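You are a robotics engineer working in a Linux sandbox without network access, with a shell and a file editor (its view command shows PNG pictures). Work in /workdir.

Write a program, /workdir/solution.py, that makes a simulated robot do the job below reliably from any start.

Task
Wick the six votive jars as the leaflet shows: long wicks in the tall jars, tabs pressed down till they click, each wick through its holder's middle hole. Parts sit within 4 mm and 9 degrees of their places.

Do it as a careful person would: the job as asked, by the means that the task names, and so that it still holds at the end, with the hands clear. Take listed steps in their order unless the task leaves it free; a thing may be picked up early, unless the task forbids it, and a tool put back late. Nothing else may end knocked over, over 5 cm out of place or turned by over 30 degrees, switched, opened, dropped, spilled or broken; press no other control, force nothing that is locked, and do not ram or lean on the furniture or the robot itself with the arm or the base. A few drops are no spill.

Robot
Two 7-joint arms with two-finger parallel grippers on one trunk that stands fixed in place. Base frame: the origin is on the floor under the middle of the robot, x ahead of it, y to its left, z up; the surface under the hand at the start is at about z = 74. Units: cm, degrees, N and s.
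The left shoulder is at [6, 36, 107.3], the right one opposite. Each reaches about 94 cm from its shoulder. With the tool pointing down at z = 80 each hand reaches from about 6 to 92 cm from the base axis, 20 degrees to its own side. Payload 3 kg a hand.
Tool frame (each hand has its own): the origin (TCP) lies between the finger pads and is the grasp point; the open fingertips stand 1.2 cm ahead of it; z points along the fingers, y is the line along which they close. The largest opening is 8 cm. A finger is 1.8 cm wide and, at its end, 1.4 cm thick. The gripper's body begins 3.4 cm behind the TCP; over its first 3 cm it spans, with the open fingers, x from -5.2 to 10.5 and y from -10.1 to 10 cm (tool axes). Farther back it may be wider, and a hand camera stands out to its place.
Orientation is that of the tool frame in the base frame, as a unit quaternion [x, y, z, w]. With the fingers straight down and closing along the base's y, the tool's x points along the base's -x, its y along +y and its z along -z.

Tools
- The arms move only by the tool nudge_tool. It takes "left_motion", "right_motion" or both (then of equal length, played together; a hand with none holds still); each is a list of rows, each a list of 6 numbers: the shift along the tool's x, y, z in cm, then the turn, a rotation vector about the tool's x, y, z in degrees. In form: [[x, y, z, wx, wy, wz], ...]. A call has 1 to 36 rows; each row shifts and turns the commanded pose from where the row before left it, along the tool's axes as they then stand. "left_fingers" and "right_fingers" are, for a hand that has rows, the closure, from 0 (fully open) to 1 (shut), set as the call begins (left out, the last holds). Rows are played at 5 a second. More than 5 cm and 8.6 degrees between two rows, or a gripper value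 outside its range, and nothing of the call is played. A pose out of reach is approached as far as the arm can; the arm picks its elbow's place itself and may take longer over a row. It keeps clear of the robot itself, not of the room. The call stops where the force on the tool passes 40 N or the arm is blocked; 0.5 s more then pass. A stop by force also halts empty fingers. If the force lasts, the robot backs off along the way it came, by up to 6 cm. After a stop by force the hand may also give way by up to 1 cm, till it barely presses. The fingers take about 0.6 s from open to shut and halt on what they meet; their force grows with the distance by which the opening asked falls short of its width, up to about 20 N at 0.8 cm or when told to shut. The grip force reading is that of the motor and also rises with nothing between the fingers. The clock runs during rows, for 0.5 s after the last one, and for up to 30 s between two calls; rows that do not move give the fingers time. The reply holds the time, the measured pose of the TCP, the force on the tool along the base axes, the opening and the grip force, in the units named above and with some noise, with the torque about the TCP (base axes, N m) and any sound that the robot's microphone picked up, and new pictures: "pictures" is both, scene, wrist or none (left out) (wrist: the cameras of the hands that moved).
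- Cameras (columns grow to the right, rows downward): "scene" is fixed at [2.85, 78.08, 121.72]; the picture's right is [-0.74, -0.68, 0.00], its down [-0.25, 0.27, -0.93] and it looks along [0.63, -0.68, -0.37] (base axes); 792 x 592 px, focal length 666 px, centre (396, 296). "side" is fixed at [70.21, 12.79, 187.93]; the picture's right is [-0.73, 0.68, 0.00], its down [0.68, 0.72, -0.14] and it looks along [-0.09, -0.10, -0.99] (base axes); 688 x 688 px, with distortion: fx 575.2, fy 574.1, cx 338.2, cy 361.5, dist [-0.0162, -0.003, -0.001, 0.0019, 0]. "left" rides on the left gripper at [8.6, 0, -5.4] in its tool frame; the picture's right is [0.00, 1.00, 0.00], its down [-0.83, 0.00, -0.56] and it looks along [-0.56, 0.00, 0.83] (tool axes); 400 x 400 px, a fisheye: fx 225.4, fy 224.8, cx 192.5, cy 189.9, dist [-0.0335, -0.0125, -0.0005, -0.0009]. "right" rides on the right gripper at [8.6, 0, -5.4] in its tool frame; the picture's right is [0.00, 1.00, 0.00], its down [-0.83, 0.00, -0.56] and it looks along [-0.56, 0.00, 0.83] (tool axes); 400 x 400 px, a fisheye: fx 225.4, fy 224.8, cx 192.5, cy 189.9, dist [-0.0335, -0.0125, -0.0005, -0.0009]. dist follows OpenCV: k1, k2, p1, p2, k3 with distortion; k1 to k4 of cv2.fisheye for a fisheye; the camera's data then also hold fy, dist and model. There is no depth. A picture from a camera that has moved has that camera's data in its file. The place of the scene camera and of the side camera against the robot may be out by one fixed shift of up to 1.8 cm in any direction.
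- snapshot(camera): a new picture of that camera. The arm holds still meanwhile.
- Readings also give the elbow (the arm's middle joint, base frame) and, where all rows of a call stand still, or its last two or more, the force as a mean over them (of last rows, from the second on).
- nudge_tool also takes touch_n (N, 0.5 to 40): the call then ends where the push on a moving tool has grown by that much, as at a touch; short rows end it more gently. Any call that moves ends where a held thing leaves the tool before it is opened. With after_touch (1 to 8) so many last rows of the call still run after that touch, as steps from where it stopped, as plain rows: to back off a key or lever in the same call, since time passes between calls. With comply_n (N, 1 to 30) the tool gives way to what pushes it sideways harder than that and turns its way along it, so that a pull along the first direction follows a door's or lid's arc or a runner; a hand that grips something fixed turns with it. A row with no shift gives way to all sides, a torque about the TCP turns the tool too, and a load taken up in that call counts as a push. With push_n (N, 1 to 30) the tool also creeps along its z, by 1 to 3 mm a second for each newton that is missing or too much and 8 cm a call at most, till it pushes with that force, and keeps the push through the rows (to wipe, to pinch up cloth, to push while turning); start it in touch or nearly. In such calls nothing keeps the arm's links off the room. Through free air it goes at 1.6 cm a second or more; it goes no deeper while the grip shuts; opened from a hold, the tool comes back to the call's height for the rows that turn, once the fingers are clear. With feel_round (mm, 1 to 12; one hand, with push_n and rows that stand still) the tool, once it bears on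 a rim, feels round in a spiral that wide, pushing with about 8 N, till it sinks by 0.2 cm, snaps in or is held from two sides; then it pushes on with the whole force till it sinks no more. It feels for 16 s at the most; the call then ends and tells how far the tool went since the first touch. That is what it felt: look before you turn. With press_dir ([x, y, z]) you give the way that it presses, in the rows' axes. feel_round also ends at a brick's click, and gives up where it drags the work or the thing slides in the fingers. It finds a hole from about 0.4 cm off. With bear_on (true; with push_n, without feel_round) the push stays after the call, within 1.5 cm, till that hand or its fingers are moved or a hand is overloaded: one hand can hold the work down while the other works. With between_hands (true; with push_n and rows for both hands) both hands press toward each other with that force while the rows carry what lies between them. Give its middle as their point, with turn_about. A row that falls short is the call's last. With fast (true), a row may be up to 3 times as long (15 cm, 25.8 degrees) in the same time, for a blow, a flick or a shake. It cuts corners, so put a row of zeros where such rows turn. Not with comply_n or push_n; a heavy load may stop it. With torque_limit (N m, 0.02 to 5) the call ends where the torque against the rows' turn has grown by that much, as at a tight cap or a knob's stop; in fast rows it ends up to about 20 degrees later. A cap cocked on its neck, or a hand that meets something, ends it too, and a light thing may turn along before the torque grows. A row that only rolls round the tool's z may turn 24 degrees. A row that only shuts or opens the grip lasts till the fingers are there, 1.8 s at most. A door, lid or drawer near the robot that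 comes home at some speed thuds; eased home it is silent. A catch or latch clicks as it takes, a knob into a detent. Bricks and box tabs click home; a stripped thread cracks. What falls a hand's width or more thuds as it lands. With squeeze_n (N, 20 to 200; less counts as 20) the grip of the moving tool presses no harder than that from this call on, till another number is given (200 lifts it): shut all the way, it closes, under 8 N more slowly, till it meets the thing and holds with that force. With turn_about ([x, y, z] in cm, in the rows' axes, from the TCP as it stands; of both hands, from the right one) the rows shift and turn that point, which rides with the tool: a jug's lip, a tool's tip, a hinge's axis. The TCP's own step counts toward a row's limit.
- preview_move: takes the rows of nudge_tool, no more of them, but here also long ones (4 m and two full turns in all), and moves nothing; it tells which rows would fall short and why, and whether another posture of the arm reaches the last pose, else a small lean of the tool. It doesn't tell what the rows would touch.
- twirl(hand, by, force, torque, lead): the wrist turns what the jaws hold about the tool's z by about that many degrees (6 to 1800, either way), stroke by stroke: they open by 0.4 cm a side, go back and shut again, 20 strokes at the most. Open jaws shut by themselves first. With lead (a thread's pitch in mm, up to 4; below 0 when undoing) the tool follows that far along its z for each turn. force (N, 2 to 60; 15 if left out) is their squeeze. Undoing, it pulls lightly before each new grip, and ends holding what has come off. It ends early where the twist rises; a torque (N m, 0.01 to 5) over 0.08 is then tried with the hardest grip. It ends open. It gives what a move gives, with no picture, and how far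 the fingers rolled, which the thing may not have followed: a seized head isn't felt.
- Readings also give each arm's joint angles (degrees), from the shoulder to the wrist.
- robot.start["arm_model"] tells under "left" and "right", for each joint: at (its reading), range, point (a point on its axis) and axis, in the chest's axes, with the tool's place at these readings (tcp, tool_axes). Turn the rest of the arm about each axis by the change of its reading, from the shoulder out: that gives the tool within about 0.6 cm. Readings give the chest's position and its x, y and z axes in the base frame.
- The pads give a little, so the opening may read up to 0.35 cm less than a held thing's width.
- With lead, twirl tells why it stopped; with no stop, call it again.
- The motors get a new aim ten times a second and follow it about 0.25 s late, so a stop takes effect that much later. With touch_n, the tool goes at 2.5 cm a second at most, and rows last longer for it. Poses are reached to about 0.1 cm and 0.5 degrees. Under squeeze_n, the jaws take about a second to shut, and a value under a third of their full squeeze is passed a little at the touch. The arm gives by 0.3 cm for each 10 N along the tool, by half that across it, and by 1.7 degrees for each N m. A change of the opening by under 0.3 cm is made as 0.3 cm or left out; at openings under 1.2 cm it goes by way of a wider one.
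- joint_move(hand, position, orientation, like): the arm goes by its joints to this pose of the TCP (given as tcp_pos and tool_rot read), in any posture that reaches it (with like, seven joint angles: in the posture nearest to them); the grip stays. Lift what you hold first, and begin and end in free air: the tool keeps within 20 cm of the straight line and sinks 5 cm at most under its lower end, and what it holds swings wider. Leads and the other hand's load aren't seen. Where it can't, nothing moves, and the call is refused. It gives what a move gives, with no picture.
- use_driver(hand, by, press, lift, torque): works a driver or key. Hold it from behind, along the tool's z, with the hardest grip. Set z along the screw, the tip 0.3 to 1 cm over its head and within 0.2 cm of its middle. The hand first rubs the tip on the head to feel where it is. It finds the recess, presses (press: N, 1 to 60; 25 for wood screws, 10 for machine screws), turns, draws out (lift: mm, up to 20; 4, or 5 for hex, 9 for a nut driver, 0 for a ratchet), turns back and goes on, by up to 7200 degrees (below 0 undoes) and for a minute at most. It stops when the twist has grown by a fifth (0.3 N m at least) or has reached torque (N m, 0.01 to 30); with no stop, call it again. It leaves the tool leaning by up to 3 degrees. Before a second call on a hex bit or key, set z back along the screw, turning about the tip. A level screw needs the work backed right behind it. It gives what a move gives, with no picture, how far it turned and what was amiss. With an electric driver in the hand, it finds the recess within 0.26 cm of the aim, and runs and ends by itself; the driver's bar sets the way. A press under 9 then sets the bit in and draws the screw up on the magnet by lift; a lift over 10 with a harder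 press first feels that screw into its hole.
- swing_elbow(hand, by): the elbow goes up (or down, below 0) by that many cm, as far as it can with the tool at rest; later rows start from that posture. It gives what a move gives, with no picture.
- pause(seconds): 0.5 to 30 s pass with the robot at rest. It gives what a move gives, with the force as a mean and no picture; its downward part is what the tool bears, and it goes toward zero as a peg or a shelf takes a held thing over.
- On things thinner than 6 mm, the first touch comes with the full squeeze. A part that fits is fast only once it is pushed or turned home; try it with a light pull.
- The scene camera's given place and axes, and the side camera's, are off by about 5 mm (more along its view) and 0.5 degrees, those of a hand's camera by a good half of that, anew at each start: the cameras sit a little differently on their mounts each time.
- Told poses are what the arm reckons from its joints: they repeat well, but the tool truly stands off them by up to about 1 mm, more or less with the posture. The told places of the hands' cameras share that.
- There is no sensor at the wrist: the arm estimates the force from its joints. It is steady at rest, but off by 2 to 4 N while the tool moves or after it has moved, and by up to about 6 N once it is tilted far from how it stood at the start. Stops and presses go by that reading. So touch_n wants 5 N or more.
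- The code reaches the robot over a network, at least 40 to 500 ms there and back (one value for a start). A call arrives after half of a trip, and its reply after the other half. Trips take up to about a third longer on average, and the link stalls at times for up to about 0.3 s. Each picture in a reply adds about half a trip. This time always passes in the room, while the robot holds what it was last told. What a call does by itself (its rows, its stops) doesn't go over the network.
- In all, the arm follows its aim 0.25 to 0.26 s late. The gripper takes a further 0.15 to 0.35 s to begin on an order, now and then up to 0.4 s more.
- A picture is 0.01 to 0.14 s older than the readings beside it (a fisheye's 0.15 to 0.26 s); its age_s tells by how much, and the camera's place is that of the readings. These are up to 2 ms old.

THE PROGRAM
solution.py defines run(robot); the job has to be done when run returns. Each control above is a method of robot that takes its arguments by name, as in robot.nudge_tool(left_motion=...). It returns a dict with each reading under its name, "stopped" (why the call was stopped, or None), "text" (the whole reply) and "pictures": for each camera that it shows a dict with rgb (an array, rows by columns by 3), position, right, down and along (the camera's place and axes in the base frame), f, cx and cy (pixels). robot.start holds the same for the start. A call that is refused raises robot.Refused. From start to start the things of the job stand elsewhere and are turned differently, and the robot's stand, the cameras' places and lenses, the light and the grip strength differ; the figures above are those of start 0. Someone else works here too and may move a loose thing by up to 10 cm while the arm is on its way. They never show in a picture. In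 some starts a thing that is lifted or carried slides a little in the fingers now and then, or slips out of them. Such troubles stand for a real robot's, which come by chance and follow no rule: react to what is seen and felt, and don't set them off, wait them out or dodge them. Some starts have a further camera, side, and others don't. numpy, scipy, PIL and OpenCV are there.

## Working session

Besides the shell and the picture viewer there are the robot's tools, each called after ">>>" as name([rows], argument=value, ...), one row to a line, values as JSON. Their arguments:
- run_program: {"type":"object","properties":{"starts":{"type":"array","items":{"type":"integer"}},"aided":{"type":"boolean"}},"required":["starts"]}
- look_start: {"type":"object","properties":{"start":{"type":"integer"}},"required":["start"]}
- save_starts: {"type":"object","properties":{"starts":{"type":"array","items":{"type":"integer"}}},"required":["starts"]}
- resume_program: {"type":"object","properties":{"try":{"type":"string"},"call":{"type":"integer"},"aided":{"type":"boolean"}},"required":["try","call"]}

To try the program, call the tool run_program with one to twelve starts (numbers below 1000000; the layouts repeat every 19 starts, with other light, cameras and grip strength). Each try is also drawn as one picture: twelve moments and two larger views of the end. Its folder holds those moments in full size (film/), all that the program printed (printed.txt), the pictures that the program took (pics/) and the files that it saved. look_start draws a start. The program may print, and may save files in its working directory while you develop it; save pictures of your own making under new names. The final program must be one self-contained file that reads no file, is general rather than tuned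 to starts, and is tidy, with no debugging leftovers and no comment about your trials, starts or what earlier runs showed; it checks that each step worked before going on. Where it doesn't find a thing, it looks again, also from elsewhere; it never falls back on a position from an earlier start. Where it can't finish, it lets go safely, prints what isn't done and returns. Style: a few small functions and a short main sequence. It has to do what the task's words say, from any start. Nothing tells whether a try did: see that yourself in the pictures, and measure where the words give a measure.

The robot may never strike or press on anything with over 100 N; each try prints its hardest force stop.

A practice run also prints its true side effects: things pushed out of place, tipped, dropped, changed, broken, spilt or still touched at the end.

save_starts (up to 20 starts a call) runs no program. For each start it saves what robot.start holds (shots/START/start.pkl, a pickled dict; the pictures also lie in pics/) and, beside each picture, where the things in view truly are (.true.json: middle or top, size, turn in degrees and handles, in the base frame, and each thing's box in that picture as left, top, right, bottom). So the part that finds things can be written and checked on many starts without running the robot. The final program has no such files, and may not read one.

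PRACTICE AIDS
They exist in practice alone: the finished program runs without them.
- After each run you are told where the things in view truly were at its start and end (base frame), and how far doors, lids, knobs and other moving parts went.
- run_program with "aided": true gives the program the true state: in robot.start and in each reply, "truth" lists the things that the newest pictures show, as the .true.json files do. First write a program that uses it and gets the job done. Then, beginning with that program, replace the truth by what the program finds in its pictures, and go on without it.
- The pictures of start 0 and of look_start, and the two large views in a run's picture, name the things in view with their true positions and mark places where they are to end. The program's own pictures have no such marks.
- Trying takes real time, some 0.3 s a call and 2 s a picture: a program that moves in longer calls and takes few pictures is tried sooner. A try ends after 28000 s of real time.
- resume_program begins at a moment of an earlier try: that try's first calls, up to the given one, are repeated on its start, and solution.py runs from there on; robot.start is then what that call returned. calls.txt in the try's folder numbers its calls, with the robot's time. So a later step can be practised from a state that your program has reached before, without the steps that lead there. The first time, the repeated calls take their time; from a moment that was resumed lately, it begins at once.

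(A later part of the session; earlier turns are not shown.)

View /workdir/pics/m_scene_0.jpg

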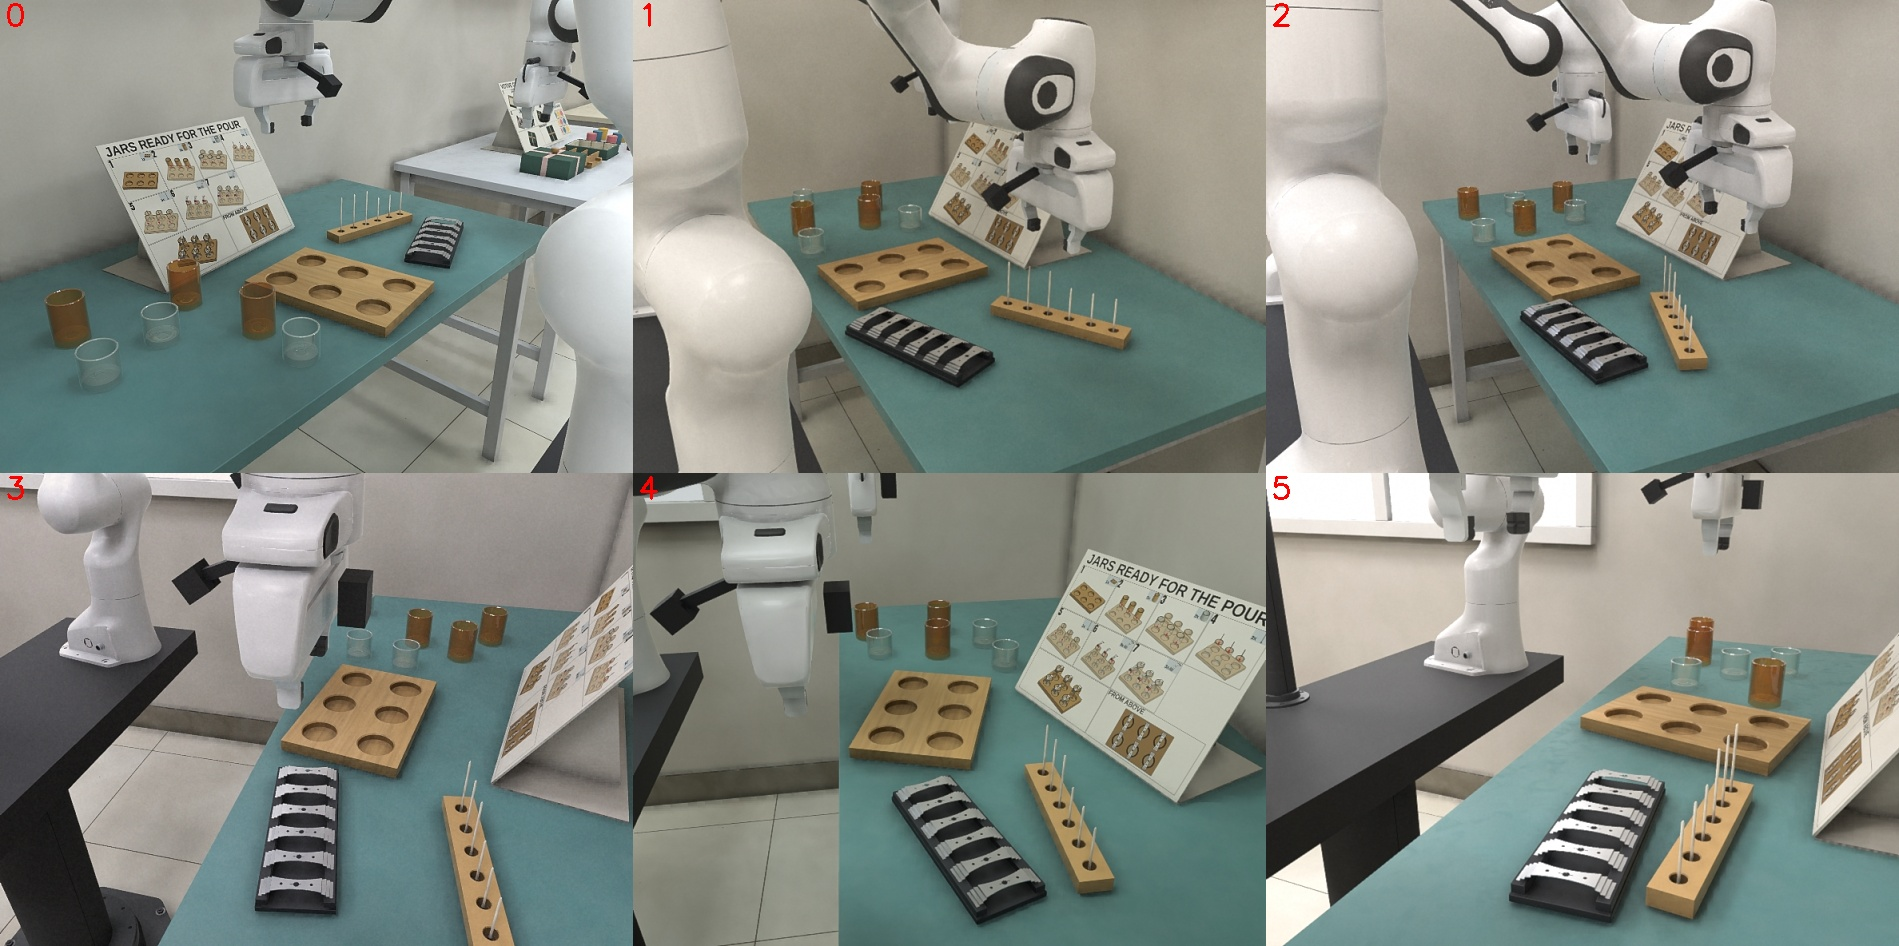

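View /workdir/pics/m_scene_1.jpg

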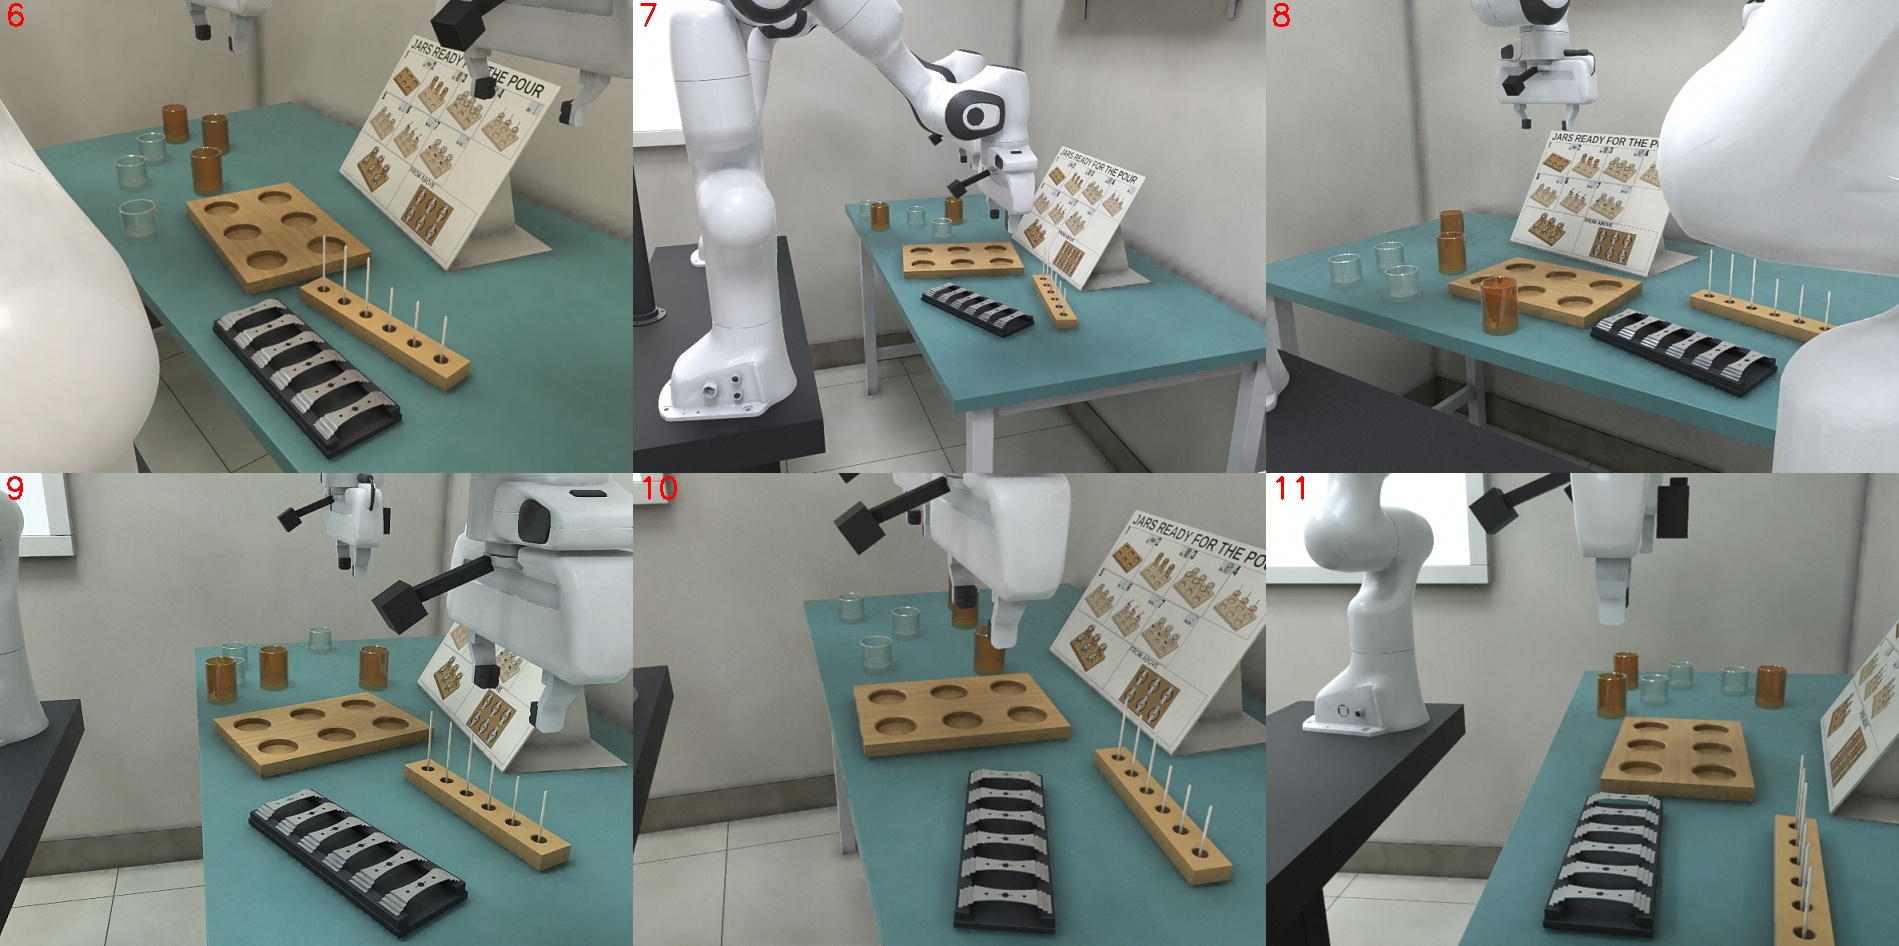

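View /workdir/pics/m_side_0.jpg

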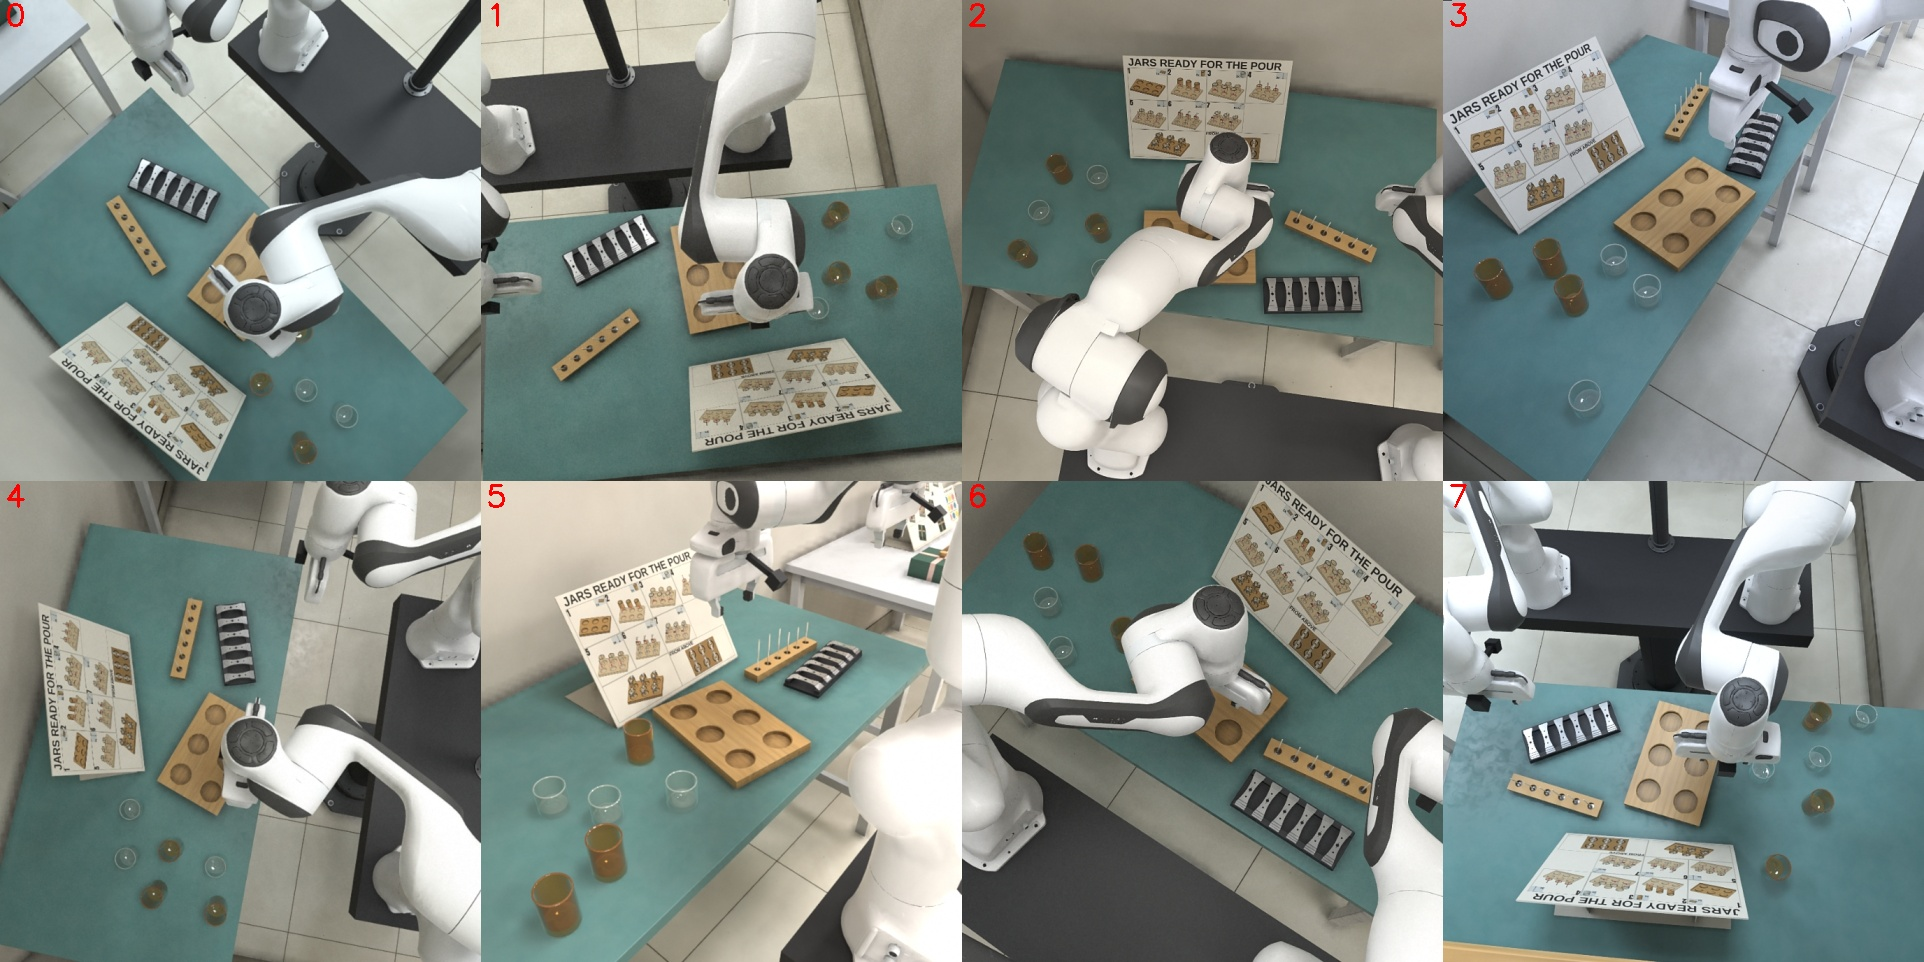

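```bash
cd /workdir; cat > tr.py <<'E'
import json,glob
def truth(s):
    T={}
    for f in glob.glob(f'/workdir/shots/{s}/pics/*.true.json'):
        for t in json.load(open(f))['things']:
            T[(t['name'],tuple(t['centre']))]=t
    return [T[k] for k in sorted(T)]
if __name__=='__main__':
    for s in range(19):
        T=truth(s)
        print('---',s)
        names=sorted(set(t['name'] for t in T))
        for n in names:
            L=[t for t in T if t['name']==n]
            print(' ',n,set(tuple(t['size']) for t in L),set(tuple(t['foot_top_z']) for t in L),[(t['centre'][0],t['centre'][1])+(() if 'jar' in n else (int(t['yaw']),)) for t in L], set(k for t in L for k in t)-{'name','centre','size','yaw','tilt','foot_top_z','box'})
E
python3 tr.py
```

```text
--- 0
  long wick {(1.5, 1.5, 9.5)} {(75.0, 84.5)} [(76.8, -21.0, 81), (77.4, -17.1, 81), (78.1, -13.1, 81)] set()
  pouring board {(30.0, 20.0, 2.2)} {(74.0, 76.2)} [(61.1, 7.4, 8)] set()
  short votive jar {(5.8, 5.8, 5.4)} {(74.0, 79.4)} [(51.4, 27.8), (68.2, 51.4), (71.2, 39.5)] set()
  small wick holder {(8.9, 2.4, 0.9)} {(76.0, 76.9)} [(55.7, -15.7, 22), (57.3, -19.7, 22), (58.9, -23.7, 22), (60.6, -27.6, 22), (62.2, -31.6, 22), (63.8, -35.6, 22)] set()
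  tall votive jar {(5.8, 5.8, 7.8)} {(74.0, 81.8)} [(61.6, 27.4), (78.5, 30.0), (81.9, 49.4)] set()
--- 1
  long wick {(1.5, 1.5, 9.5)} {(75.0, 84.5)} [(59.2, -1.1, 123), (61.3, -4.4, 123), (63.5, -7.8, 123)] set()
  pouring board {(30.0, 20.0, 2.2)} {(74.0, 76.2)} [(48.3, 23.7, 6)] set()
  short votive jar {(5.8, 5.8, 5.4)} {(74.0, 79.4)} [(34.4, 43.9), (40.6, 75.1), (60.8, 49.0)] set()
  small wick holder {(8.9, 2.4, 0.9)} {(76.0, 76.9)} [(34.7, 4.9, 24), (36.4, 0.9, 24), (38.1, -3.0, 24), (39.9, -6.9, 24), (41.6, -10.9, 24), (43.3, -14.8, 24)] set()
  tall votive jar {(5.8, 5.8, 7.8)} {(74.0, 81.8)} [(36.1, 57.7), (52.4, 55.3), (57.2, 66.8)] set()
--- 2
  long wick {(1.5, 1.5, 9.5)} {(75.0, 84.5)} [(59.2, -9.2, 72), (60.4, -5.4, 72), (61.7, -1.6, 72)] set()
  pouring board {(30.0, 20.0, 2.2)} {(74.0, 76.2)} [(51.0, 23.4, -83)] set()
  short votive jar {(5.8, 5.8, 5.4)} {(74.0, 79.4)} [(40.4, 47.2), (54.4, 67.1), (66.6, 53.6)] set()
  small wick holder {(8.9, 2.4, 0.9)} {(76.0, 76.9)} [(40.5, 2.8, 8), (41.1, -1.4, 8), (41.7, -5.7, 8), (42.4, -9.9, 8), (43.0, -14.2, 8), (43.6, -18.4, 8)] set()
  tall votive jar {(5.8, 5.8, 7.8)} {(74.0, 81.8)} [(42.0, 69.0), (51.8, 50.5), (67.3, 64.4)] set()
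--- 3
  long wick {(1.5, 1.5, 9.5)} {(75.0, 84.5)} [(80.6, -3.3, 100), (81.3, -7.3, 100), (81.9, -11.2, 100)] set()
  pouring board {(30.0, 20.0, 2.2)} {(74.0, 76.2)} [(63.3, 19.9, 81)] set()
  short votive jar {(5.8, 5.8, 5.4)} {(74.0, 79.4)} [(54.8, 69.9), (57.9, 45.1), (68.5, 42.2)] set()
  small wick holder {(8.9, 2.4, 0.9)} {(76.0, 76.9)} [(57.6, -0.9, 11), (58.4, -5.1, 11), (59.2, -9.4, 11), (60.0, -13.6, 11), (60.8, -17.8, 11), (61.5, -22.1, 11)] set()
  tall votive jar {(5.8, 5.8, 7.8)} {(74.0, 81.8)} [(70.3, 54.5), (80.2, 49.6), (87.0, 59.8)] set()
--- 4
  long wick {(1.5, 1.5, 9.5)} {(75.0, 84.5)} [(78.8, -19.8, 89), (78.8, -15.8, 89), (78.9, -11.8, 89)] set()
  pouring board {(30.0, 20.0, 2.2)} {(74.0, 76.2)} [(64.1, 10.8, -109)] set()
  short votive jar {(5.8, 5.8, 5.4)} {(74.0, 79.4)} [(57.2, 41.5), (81.8, 44.0), (83.5, 30.8)] set()
  small wick holder {(8.9, 2.4, 0.9)} {(76.0, 76.9)} [(60.9, -13.0, 18), (62.2, -17.1, 18), (63.5, -21.2, 18), (64.8, -25.3, 18), (66.1, -29.4, 18), (67.4, -33.5, 18)] set()
  tall votive jar {(5.8, 5.8, 7.8)} {(74.0, 81.8)} [(54.9, 52.9), (70.0, 39.3), (72.2, 52.0)] set()
--- 5
  long wick {(1.5, 1.5, 9.5)} {(75.0, 84.5)} [(62.5, -16.0, 86), (62.7, -12.0, 86), (63.0, -8.0, 86)] set()
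  pouring board {(30.0, 20.0, 2.2)} {(74.0, 76.2)} [(53.9, 14.7, 167)] set()
  short votive jar {(5.8, 5.8, 5.4)} {(74.0, 79.4)} [(47.2, 36.6), (54.8, 48.1), (64.0, 53.0)] set()
  small wick holder {(8.9, 2.4, 0.9)} {(76.0, 76.9)} [(50.7, -10.8, 4), (51.0, -15.1, 4), (51.3, -19.4, 4), (51.6, -23.7, 4), (51.9, -27.9, 4), (52.2, -32.2, 4)] set()
  tall votive jar {(5.8, 5.8, 7.8)} {(74.0, 81.8)} [(44.0, 66.2), (45.8, 55.4), (62.6, 32.7)] set()
--- 6
  long wick {(1.5, 1.5, 9.5)} {(75.0, 84.5)} [(47.0, -7.1, 97), (47.5, -11.0, 97), (48.0, -15.0, 97)] set()
  pouring board {(30.0, 20.0, 2.2)} {(74.0, 76.2)} [(51.3, 13.6, -98)] set()
  short votive jar {(5.8, 5.8, 5.4)} {(74.0, 79.4)} [(33.9, 26.3), (40.4, 46.8), (48.9, 57.5)] set()
  small wick holder {(8.9, 2.4, 0.9)} {(76.0, 76.9)} [(35.9, -28.1, -1), (35.9, -23.8, -1), (36.0, -19.5, -1), (36.0, -15.2, -1), (36.1, -10.9, -1), (36.2, -6.6, -1)] set()
  tall votive jar {(5.8, 5.8, 7.8)} {(74.0, 81.8)} [(51.3, 36.6), (58.5, 67.3), (62.4, 55.0)] set()
--- 7
  long wick {(1.5, 1.5, 9.5)} {(75.0, 84.5)} [(71.0, -17.2, 78), (71.8, -13.3, 78), (72.7, -9.4, 78)] set()
  pouring board {(30.0, 20.0, 2.2)} {(74.0, 76.2)} [(58.7, 11.8, -12)] set()
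  short votive jar {(5.8, 5.8, 5.4)} {(74.0, 79.4)} [(42.9, 60.9), (55.8, 48.1), (60.0, 33.6)] set()
  small wick holder {(8.9, 2.4, 0.9)} {(76.0, 76.9)} [(47.9, -8.5, 26), (49.8, -12.4, 26), (51.6, -16.3, 26), (53.5, -20.2, 26), (55.3, -24.0, 26), (57.2, -27.9, 26)] set()
  tall votive jar {(5.8, 5.8, 7.8)} {(74.0, 81.8)} [(44.4, 47.9), (67.8, 47.3), (84.0, 36.8)] set()
--- 8
  long wick {(1.5, 1.5, 9.5)} {(75.0, 84.5)} [(62.3, -14.7, 76), (63.3, -10.8, 76), (64.2, -6.9, 76)] set()
  pouring board {(30.0, 20.0, 2.2)} {(74.0, 76.2)} [(55.7, 21.4, -92)] set()
  short votive jar {(5.8, 5.8, 5.4)} {(74.0, 79.4)} [(40.3, 58.1), (40.7, 42.5), (50.9, 57.8)] set()
  small wick holder {(8.9, 2.4, 0.9)} {(76.0, 76.9)} [(42.3, -19.5, -13), (43.3, -15.3, -13), (44.3, -11.1, -13), (45.3, -6.9, -13), (46.3, -2.7, -13), (47.3, 1.4, -13)] set()
  tall votive jar {(5.8, 5.8, 7.8)} {(74.0, 81.8)} [(39.0, 18.5), (56.9, 45.9), (73.5, 61.7)] set()
--- 9
  long wick {(1.5, 1.5, 9.5)} {(75.0, 84.5)} [(68.7, 4.2, 107), (69.9, 0.4, 107), (71.0, -3.5, 107)] set()
  pouring board {(30.0, 20.0, 2.2)} {(74.0, 76.2)} [(57.8, 23.4, -163)] set()
  short votive jar {(5.8, 5.8, 5.4)} {(74.0, 79.4)} [(45.0, 52.2), (46.5, 64.4), (67.8, 75.5)] set()
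  small wick holder {(8.9, 2.4, 0.9)} {(76.0, 76.9)} [(48.7, -2.0, 27), (50.7, -5.8, 27), (52.6, -9.7, 27), (54.6, -13.5, 27), (56.5, -17.3, 27), (58.5, -21.2, 27)] set()
  tall votive jar {(5.8, 5.8, 7.8)} {(74.0, 81.8)} [(42.7, 43.8), (53.4, 50.2), (72.9, 46.4)] set()
--- 10
  long wick {(1.5, 1.5, 9.5)} {(75.0, 84.5)} [(78.1, -12.0, 86), (78.3, -8.1, 86), (78.6, -4.1, 86)] set()
  pouring board {(30.0, 20.0, 2.2)} {(74.0, 76.2)} [(61.9, 16.6, -3)] set()
  short votive jar {(5.8, 5.8, 5.4)} {(74.0, 79.4)} [(52.5, 67.6), (53.3, 38.9), (62.1, 54.7)] set()
  small wick holder {(8.9, 2.4, 0.9)} {(76.0, 76.9)} [(54.9, -25.5, -20), (56.3, -21.4, -20), (57.8, -17.4, -20), (59.3, -13.3, -20), (60.8, -9.3, -20), (62.2, -5.2, -20)] set()
  tall votive jar {(5.8, 5.8, 7.8)} {(74.0, 81.8)} [(72.9, 33.0), (75.9, 58.4), (78.2, 70.2)] set()
--- 11
  long wick {(1.5, 1.5, 9.5)} {(75.0, 84.5)} [(68.9, -14.7, 79), (69.7, -10.8, 79), (70.5, -6.8, 79)] set()
  pouring board {(30.0, 20.0, 2.2)} {(74.0, 76.2)} [(58.9, 19.7, -94)] set()
  short votive jar {(5.8, 5.8, 5.4)} {(74.0, 79.4)} [(55.5, 53.5), (61.6, 68.0), (73.1, 63.2)] set()
  small wick holder {(8.9, 2.4, 0.9)} {(76.0, 76.9)} [(49.8, -23.2, -3), (50.1, -18.9, -3), (50.3, -14.6, -3), (50.6, -10.3, -3), (50.9, -6.0, -3), (51.1, -1.8, -3)] set()
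  tall votive jar {(5.8, 5.8, 7.8)} {(74.0, 81.8)} [(47.2, 43.7), (49.2, 66.6), (78.7, 53.0)] set()
--- 12
  long wick {(1.5, 1.5, 9.5)} {(75.0, 84.5)} [(74.1, -2.0, 86), (74.4, 2.0, 86), (74.7, 6.0, 86)] set()
  pouring board {(30.0, 20.0, 2.2)} {(74.0, 76.2)} [(62.9, 26.0, 5)] set()
  short votive jar {(5.8, 5.8, 5.4)} {(74.0, 79.4)} [(51.7, 77.5), (62.4, 75.5), (74.8, 66.7)] set()
  small wick holder {(8.9, 2.4, 0.9)} {(76.0, 76.9)} [(52.5, -13.4, -17), (53.7, -9.3, -17), (55.0, -5.2, -17), (56.2, -1.1, -17), (57.5, 3.1, -17), (58.7, 7.2, -17)] set()
  tall votive jar {(5.8, 5.8, 7.8)} {(74.0, 81.8)} [(59.1, 67.4), (65.2, 54.5), (74.6, 44.4)] set()
--- 13
  long wick {(1.5, 1.5, 9.5)} {(75.0, 84.5)} [(77.7, -5.7, 102), (78.6, -9.6, 102), (79.4, -13.5, 102)] set()
  pouring board {(30.0, 20.0, 2.2)} {(74.0, 76.2)} [(68.7, 21.6, 6)] set()
  short votive jar {(5.8, 5.8, 5.4)} {(74.0, 79.4)} [(52.8, 52.4), (74.8, 41.4), (77.1, 70.7)] set()
  small wick holder {(8.9, 2.4, 0.9)} {(76.0, 76.9)} [(59.3, -1.2, 12), (60.2, -5.4, 12), (61.1, -9.6, 12), (62.0, -13.8, 12), (62.9, -18.0, 12), (63.9, -22.2, 12)] set()
  tall votive jar {(5.8, 5.8, 7.8)} {(74.0, 81.8)} [(61.6, 42.3), (67.3, 51.1), (84.1, 51.3)] set()
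--- 14
  long wick {(1.5, 1.5, 9.5)} {(75.0, 84.5)} [(74.3, -5.5, 64), (76.0, -1.9, 64), (77.8, 1.7, 64)] set()
  pouring board {(30.0, 20.0, 2.2)} {(74.0, 76.2)} [(56.6, 18.2, 179)] set()
  short votive jar {(5.8, 5.8, 5.4)} {(74.0, 79.4)} [(45.7, 61.5), (51.0, 33.1), (65.5, 47.1)] set()
  small wick holder {(8.9, 2.4, 0.9)} {(76.0, 76.9)} [(47.2, -17.9, -17), (48.4, -13.8, -17), (49.7, -9.7, -17), (50.9, -5.6, -17), (52.2, -1.5, -17), (53.4, 2.6, -17)] set()
  tall votive jar {(5.8, 5.8, 7.8)} {(74.0, 81.8)} [(47.9, 46.6), (58.1, 61.1), (60.9, 72.3)] set()
--- 15
  long wick {(1.5, 1.5, 9.5)} {(75.0, 84.5)} [(71.6, -5.8, 93), (71.8, -9.8, 93), (72.1, -13.8, 93)] set()
  pouring board {(30.0, 20.0, 2.2)} {(74.0, 76.2)} [(69.4, 16.7, -91)] set()
  short votive jar {(5.8, 5.8, 5.4)} {(74.0, 79.4)} [(57.0, 53.2), (57.7, 44.6), (75.8, 48.7)] set()
  small wick holder {(8.9, 2.4, 0.9)} {(76.0, 76.9)} [(62.5, -32.2, 0), (62.6, -27.9, 0), (62.6, -23.6, 0), (62.6, -19.3, 0), (62.6, -15.0, 0), (62.7, -10.7, 0)] set()
  tall votive jar {(5.8, 5.8, 7.8)} {(74.0, 81.8)} [(61.0, 62.1), (69.6, 58.1), (79.6, 68.6)] set()
--- 16
  long wick {(1.5, 1.5, 9.5)} {(75.0, 84.5)} [(63.3, -13.5, 82), (63.9, -9.6, 82), (64.5, -5.6, 82)] set()
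  pouring board {(30.0, 20.0, 2.2)} {(74.0, 76.2)} [(48.7, 18.2, -177)] set()
  short votive jar {(5.8, 5.8, 5.4)} {(74.0, 79.4)} [(35.0, 50.9), (38.7, 39.5), (48.5, 65.0)] set()
  small wick holder {(8.9, 2.4, 0.9)} {(76.0, 76.9)} [(39.6, -24.1, -9), (40.2, -19.9, -9), (40.9, -15.7, -9), (41.6, -11.4, -9), (42.3, -7.2, -9), (43.0, -2.9, -9)] set()
  tall votive jar {(5.8, 5.8, 7.8)} {(74.0, 81.8)} [(56.4, 52.6), (58.0, 40.7), (64.8, 59.1)] set()
--- 17
  long wick {(1.5, 1.5, 9.5)} {(75.0, 84.5)} [(60.8, -5.8, 104), (61.8, -9.7, 104), (62.8, -13.6, 104)] set()
  pouring board {(30.0, 20.0, 2.2)} {(74.0, 76.2)} [(59.1, 17.4, -91)] set()
  short votive jar {(5.8, 5.8, 5.4)} {(74.0, 79.4)} [(39.2, 28.5), (40.2, 40.7), (59.8, 51.6)] set()
  small wick holder {(8.9, 2.4, 0.9)} {(76.0, 76.9)} [(48.9, -2.8, 0), (49.0, -15.7, 0), (49.0, -11.4, 0), (49.0, -7.1, 0), (49.1, -24.3, 0), (49.1, -20.0, 0)] set()
  tall votive jar {(5.8, 5.8, 7.8)} {(74.0, 81.8)} [(42.0, 54.0), (58.7, 41.1), (81.6, 39.2)] set()
--- 18
  long wick {(1.5, 1.5, 9.5)} {(75.0, 84.5)} [(74.3, 1.9, 80), (74.9, 5.9, 80), (75.6, 9.8, 80)] set()
  pouring board {(30.0, 20.0, 2.2)} {(74.0, 76.2)} [(62.8, 26.5, -177)] set()
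  short votive jar {(5.8, 5.8, 5.4)} {(74.0, 79.4)} [(51.5, 67.1), (52.3, 51.2), (70.0, 50.7)] set()
  small wick holder {(8.9, 2.4, 0.9)} {(76.0, 76.9)} [(60.7, 8.5, 3), (60.9, 4.2, 3), (61.1, 0.0, 3), (61.3, -4.3, 3), (61.5, -8.6, 3), (61.8, -12.9, 3)] set()
  tall votive jar {(5.8, 5.8, 7.8)} {(74.0, 81.8)} [(67.3, 81.2), (80.4, 59.2), (87.4, 68.5)] set()
```

```bash
cd /workdir; python3 -c "
import pickle,cv2,numpy as np
d=pickle.load(open('shots/4/start.pkl','rb'))
im=d['pictures']['scene']['rgb'][:,:,::-1]
cv2.imwrite('pics/a.png',cv2.resize(im[80:430,460:792],None,fx=4,fy=4,interpolation=cv2.INTER_CUBIC))
cv2.imwrite('pics/b.png',cv2.resize(im[300:580,300:620],None,fx=4,fy=4,interpolation=cv2.INTER_CUBIC))
"
```

```text
(no output)
```

View /workdir/pics/a.png

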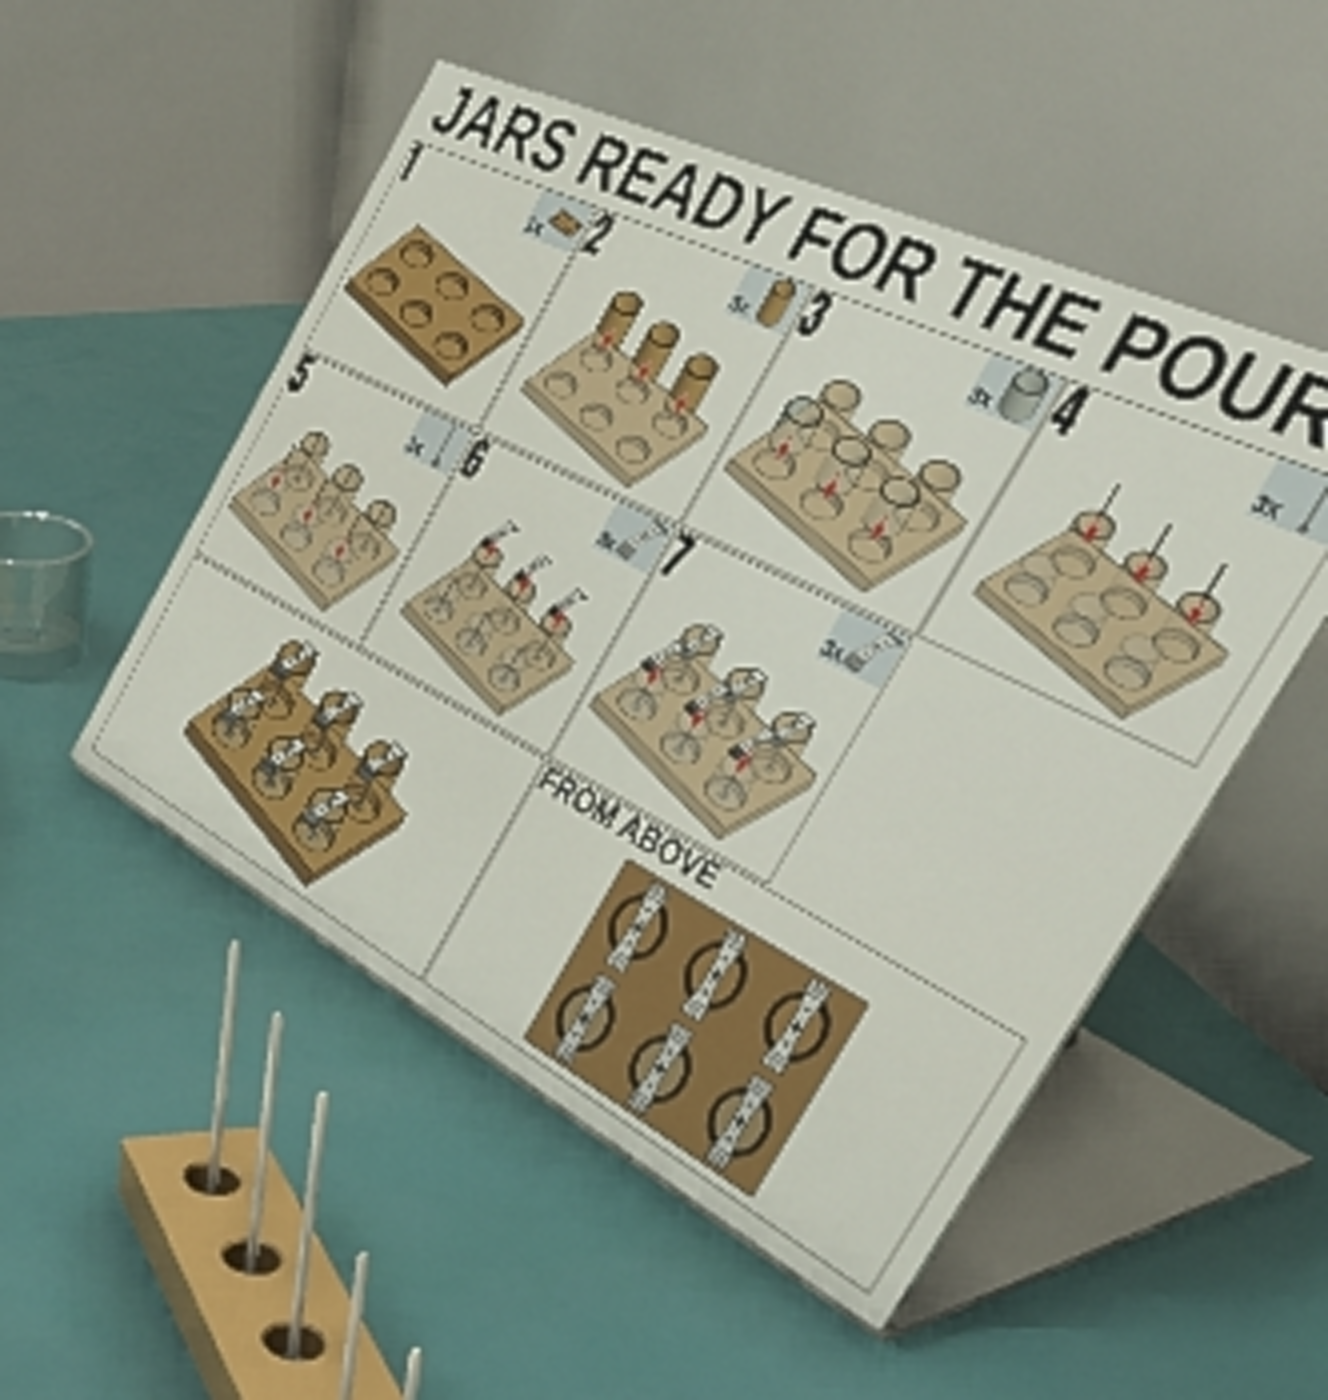

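View /workdir/pics/b.png

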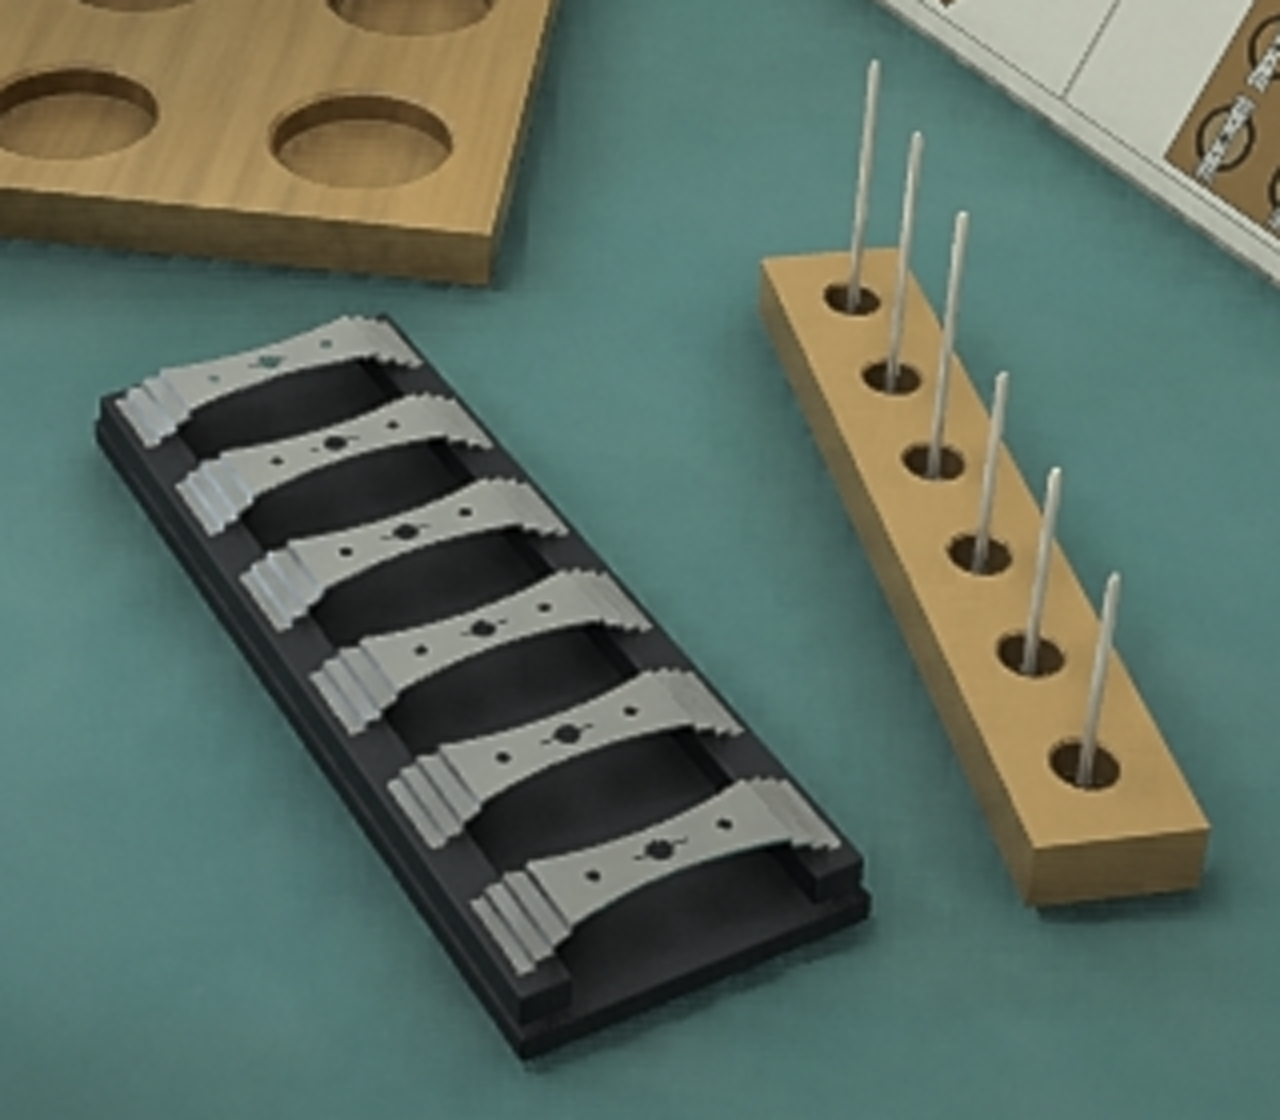

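```bash
mkdir -p /workdir/dev; cd /workdir; cat > dev/base.py <<'E'
import numpy as np, pickle, cv2
from scipy.spatial.transform import Rotation as Rot
DOWN = np.diag([-1.0, 1.0, -1.0])
def ori(yaw=0, tilt=0):
    return Rot.from_euler('z', yaw, degrees=True).as_matrix() @ Rot.from_euler('y', -tilt, degrees=True).as_matrix() @ DOWN
class Rig:
    def __init__(s, robot):
        s.r = robot; s.last = robot.start; s.shots = []
    def pose(s, h):
        return np.array(s.last[h+'_tcp_pos'], float), Rot.from_quat(s.last[h+'_tool_rot']).as_matrix()
    def call(s, name, **k):
        s.last = getattr(s.r, name)(**k); return s.last
    def rows(s, h, p, R, step=3.0, turn=7.0):
        p0, R0 = s.pose(h); p = np.array(p, float)
        if R is None: R = R0
        rv = Rot.from_matrix(R0.T @ R).as_rotvec()
        n = int(max(1, np.ceil(np.linalg.norm(p-p0)/step), np.ceil(np.degrees(np.linalg.norm(rv))/turn)))
        out = []
        for i in range(n):
            Ri = R0 @ Rot.from_rotvec(rv*i/n).as_matrix()
            out.append([*map(float, Ri.T @ (p-p0)/n), *map(float, np.degrees(rv)/n)])
        return out
    def go(s, h, p, R=None, step=3.0, grip=None, hold=0, **k):
        rows = s.rows(h, p, R, step) + [[0]*6]*hold
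        for i in range(0, len(rows), 36):
            kw = {h+'_motion': rows[i:i+36], **k}
            if grip is not None: kw[h+'_fingers'] = grip
            r = s.call('nudge_tool', **kw)
            if r['stopped']: break
        pp, RR = s.pose(h)
        print(f"{r['clock']:.1f} go {h} {np.round(p,2)} err {np.round(pp-p,2)} {np.round(np.degrees(Rot.from_matrix(RR@(RR if R is None else R).T).as_rotvec()),2)} F {r[h+'_wrist_force']} w {r[h+'_gripper_width']} ff {r[h+'_finger_force']} stop {r['stopped']} extra {[ (k,v) for k,v in r.items() if not k.startswith(('left','right','chest','clock','text','pictures','stopped','truth'))]}")
        return r
    def grip(s, h, c, n=5, **k):
        r = s.call('nudge_tool', **{h+'_motion': [[0]*6]*n, h+'_fingers': c}, **k)
        print('grip', c, r[h+'_gripper_width'], r[h+'_finger_force'], r[h+'_wrist_force'], r['stopped']); return r
    def snap(s, cam, tag=''):
        r = s.r.snapshot(camera=cam)
        if 'left_tcp_pos' in r: s.last = r
        d = dict(r['pictures'][cam]); d['cam'] = cam; d['tag'] = tag
        d['read'] = {k: v for k, v in s.last.items() if k != 'pictures'}
        s.shots.append(d); return d
    def save(s):
        pickle.dump(s.shots, open('shots.pkl', 'wb'))
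E
cat > dev/e1.py <<'E'
def run(robot):
    g = Rig(robot)
    print(robot.start.get('truth'))
    try:
        g.go('left', [68,13,100], ori(0,0)); d=g.snap('left'); print(g.last['text']); print(g.last.keys())
        g.go('left', [70,13,104], ori(0,-10)); g.snap('left')
        for y in (3,12,21):
            g.go('left', [78,y,101], ori(0,20)); g.snap('left','leaf'); g.snap('side')
        g.go('left', [66,7.4,92], ori(0,-25)); g.snap('left','board')
        g.go('left', [60,20,95], ori(0,0)); g.snap('left','board')
        g.go('left', [61.6,27.4,86], ori(0,0)); g.snap('left','jar')
        g.go('left', [51.4,27.8,86], ori(0,0)); g.snap('left','jar')
        g.go('left', [45,40,105], ori(0,0))
        g.go('right', [60.6,-27.6,92], ori(22,0)); g.snap('right','rack')
        g.go('right', [60.6,-27.6,82], ori(22,0)); g.snap('right','rack')
        g.go('right', [60.6,-27.6,78.5], ori(22,0)); g.snap('right','rack')
        g.go('right', [60.6,-27.6,81], ori(22,-30)); g.snap('right','rack')
        g.go('right', [60.6,-27.6,81], ori(112,0)); g.snap('right','rack')
        g.go('right', [60.6,-27.6,90], ori(0,0))
        g.go('right', [70,-23,90], ori(0,0)); g.snap('right','wick')
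        g.go('right', [76.8,-21,88], ori(0,0)); g.snap('right','wick')
        g.go('right', [76.8,-21,84.5], ori(-9,0)); g.snap('right','wick')
        g.go('right', [76.8,-21,92], ori(0,0))
        g.snap('scene');g.snap('side')
        print(g.last.get('truth'))
    finally:
        g.save()
E
cat dev/base.py dev/e1.py > solution.py
```

```text
(no output)
```

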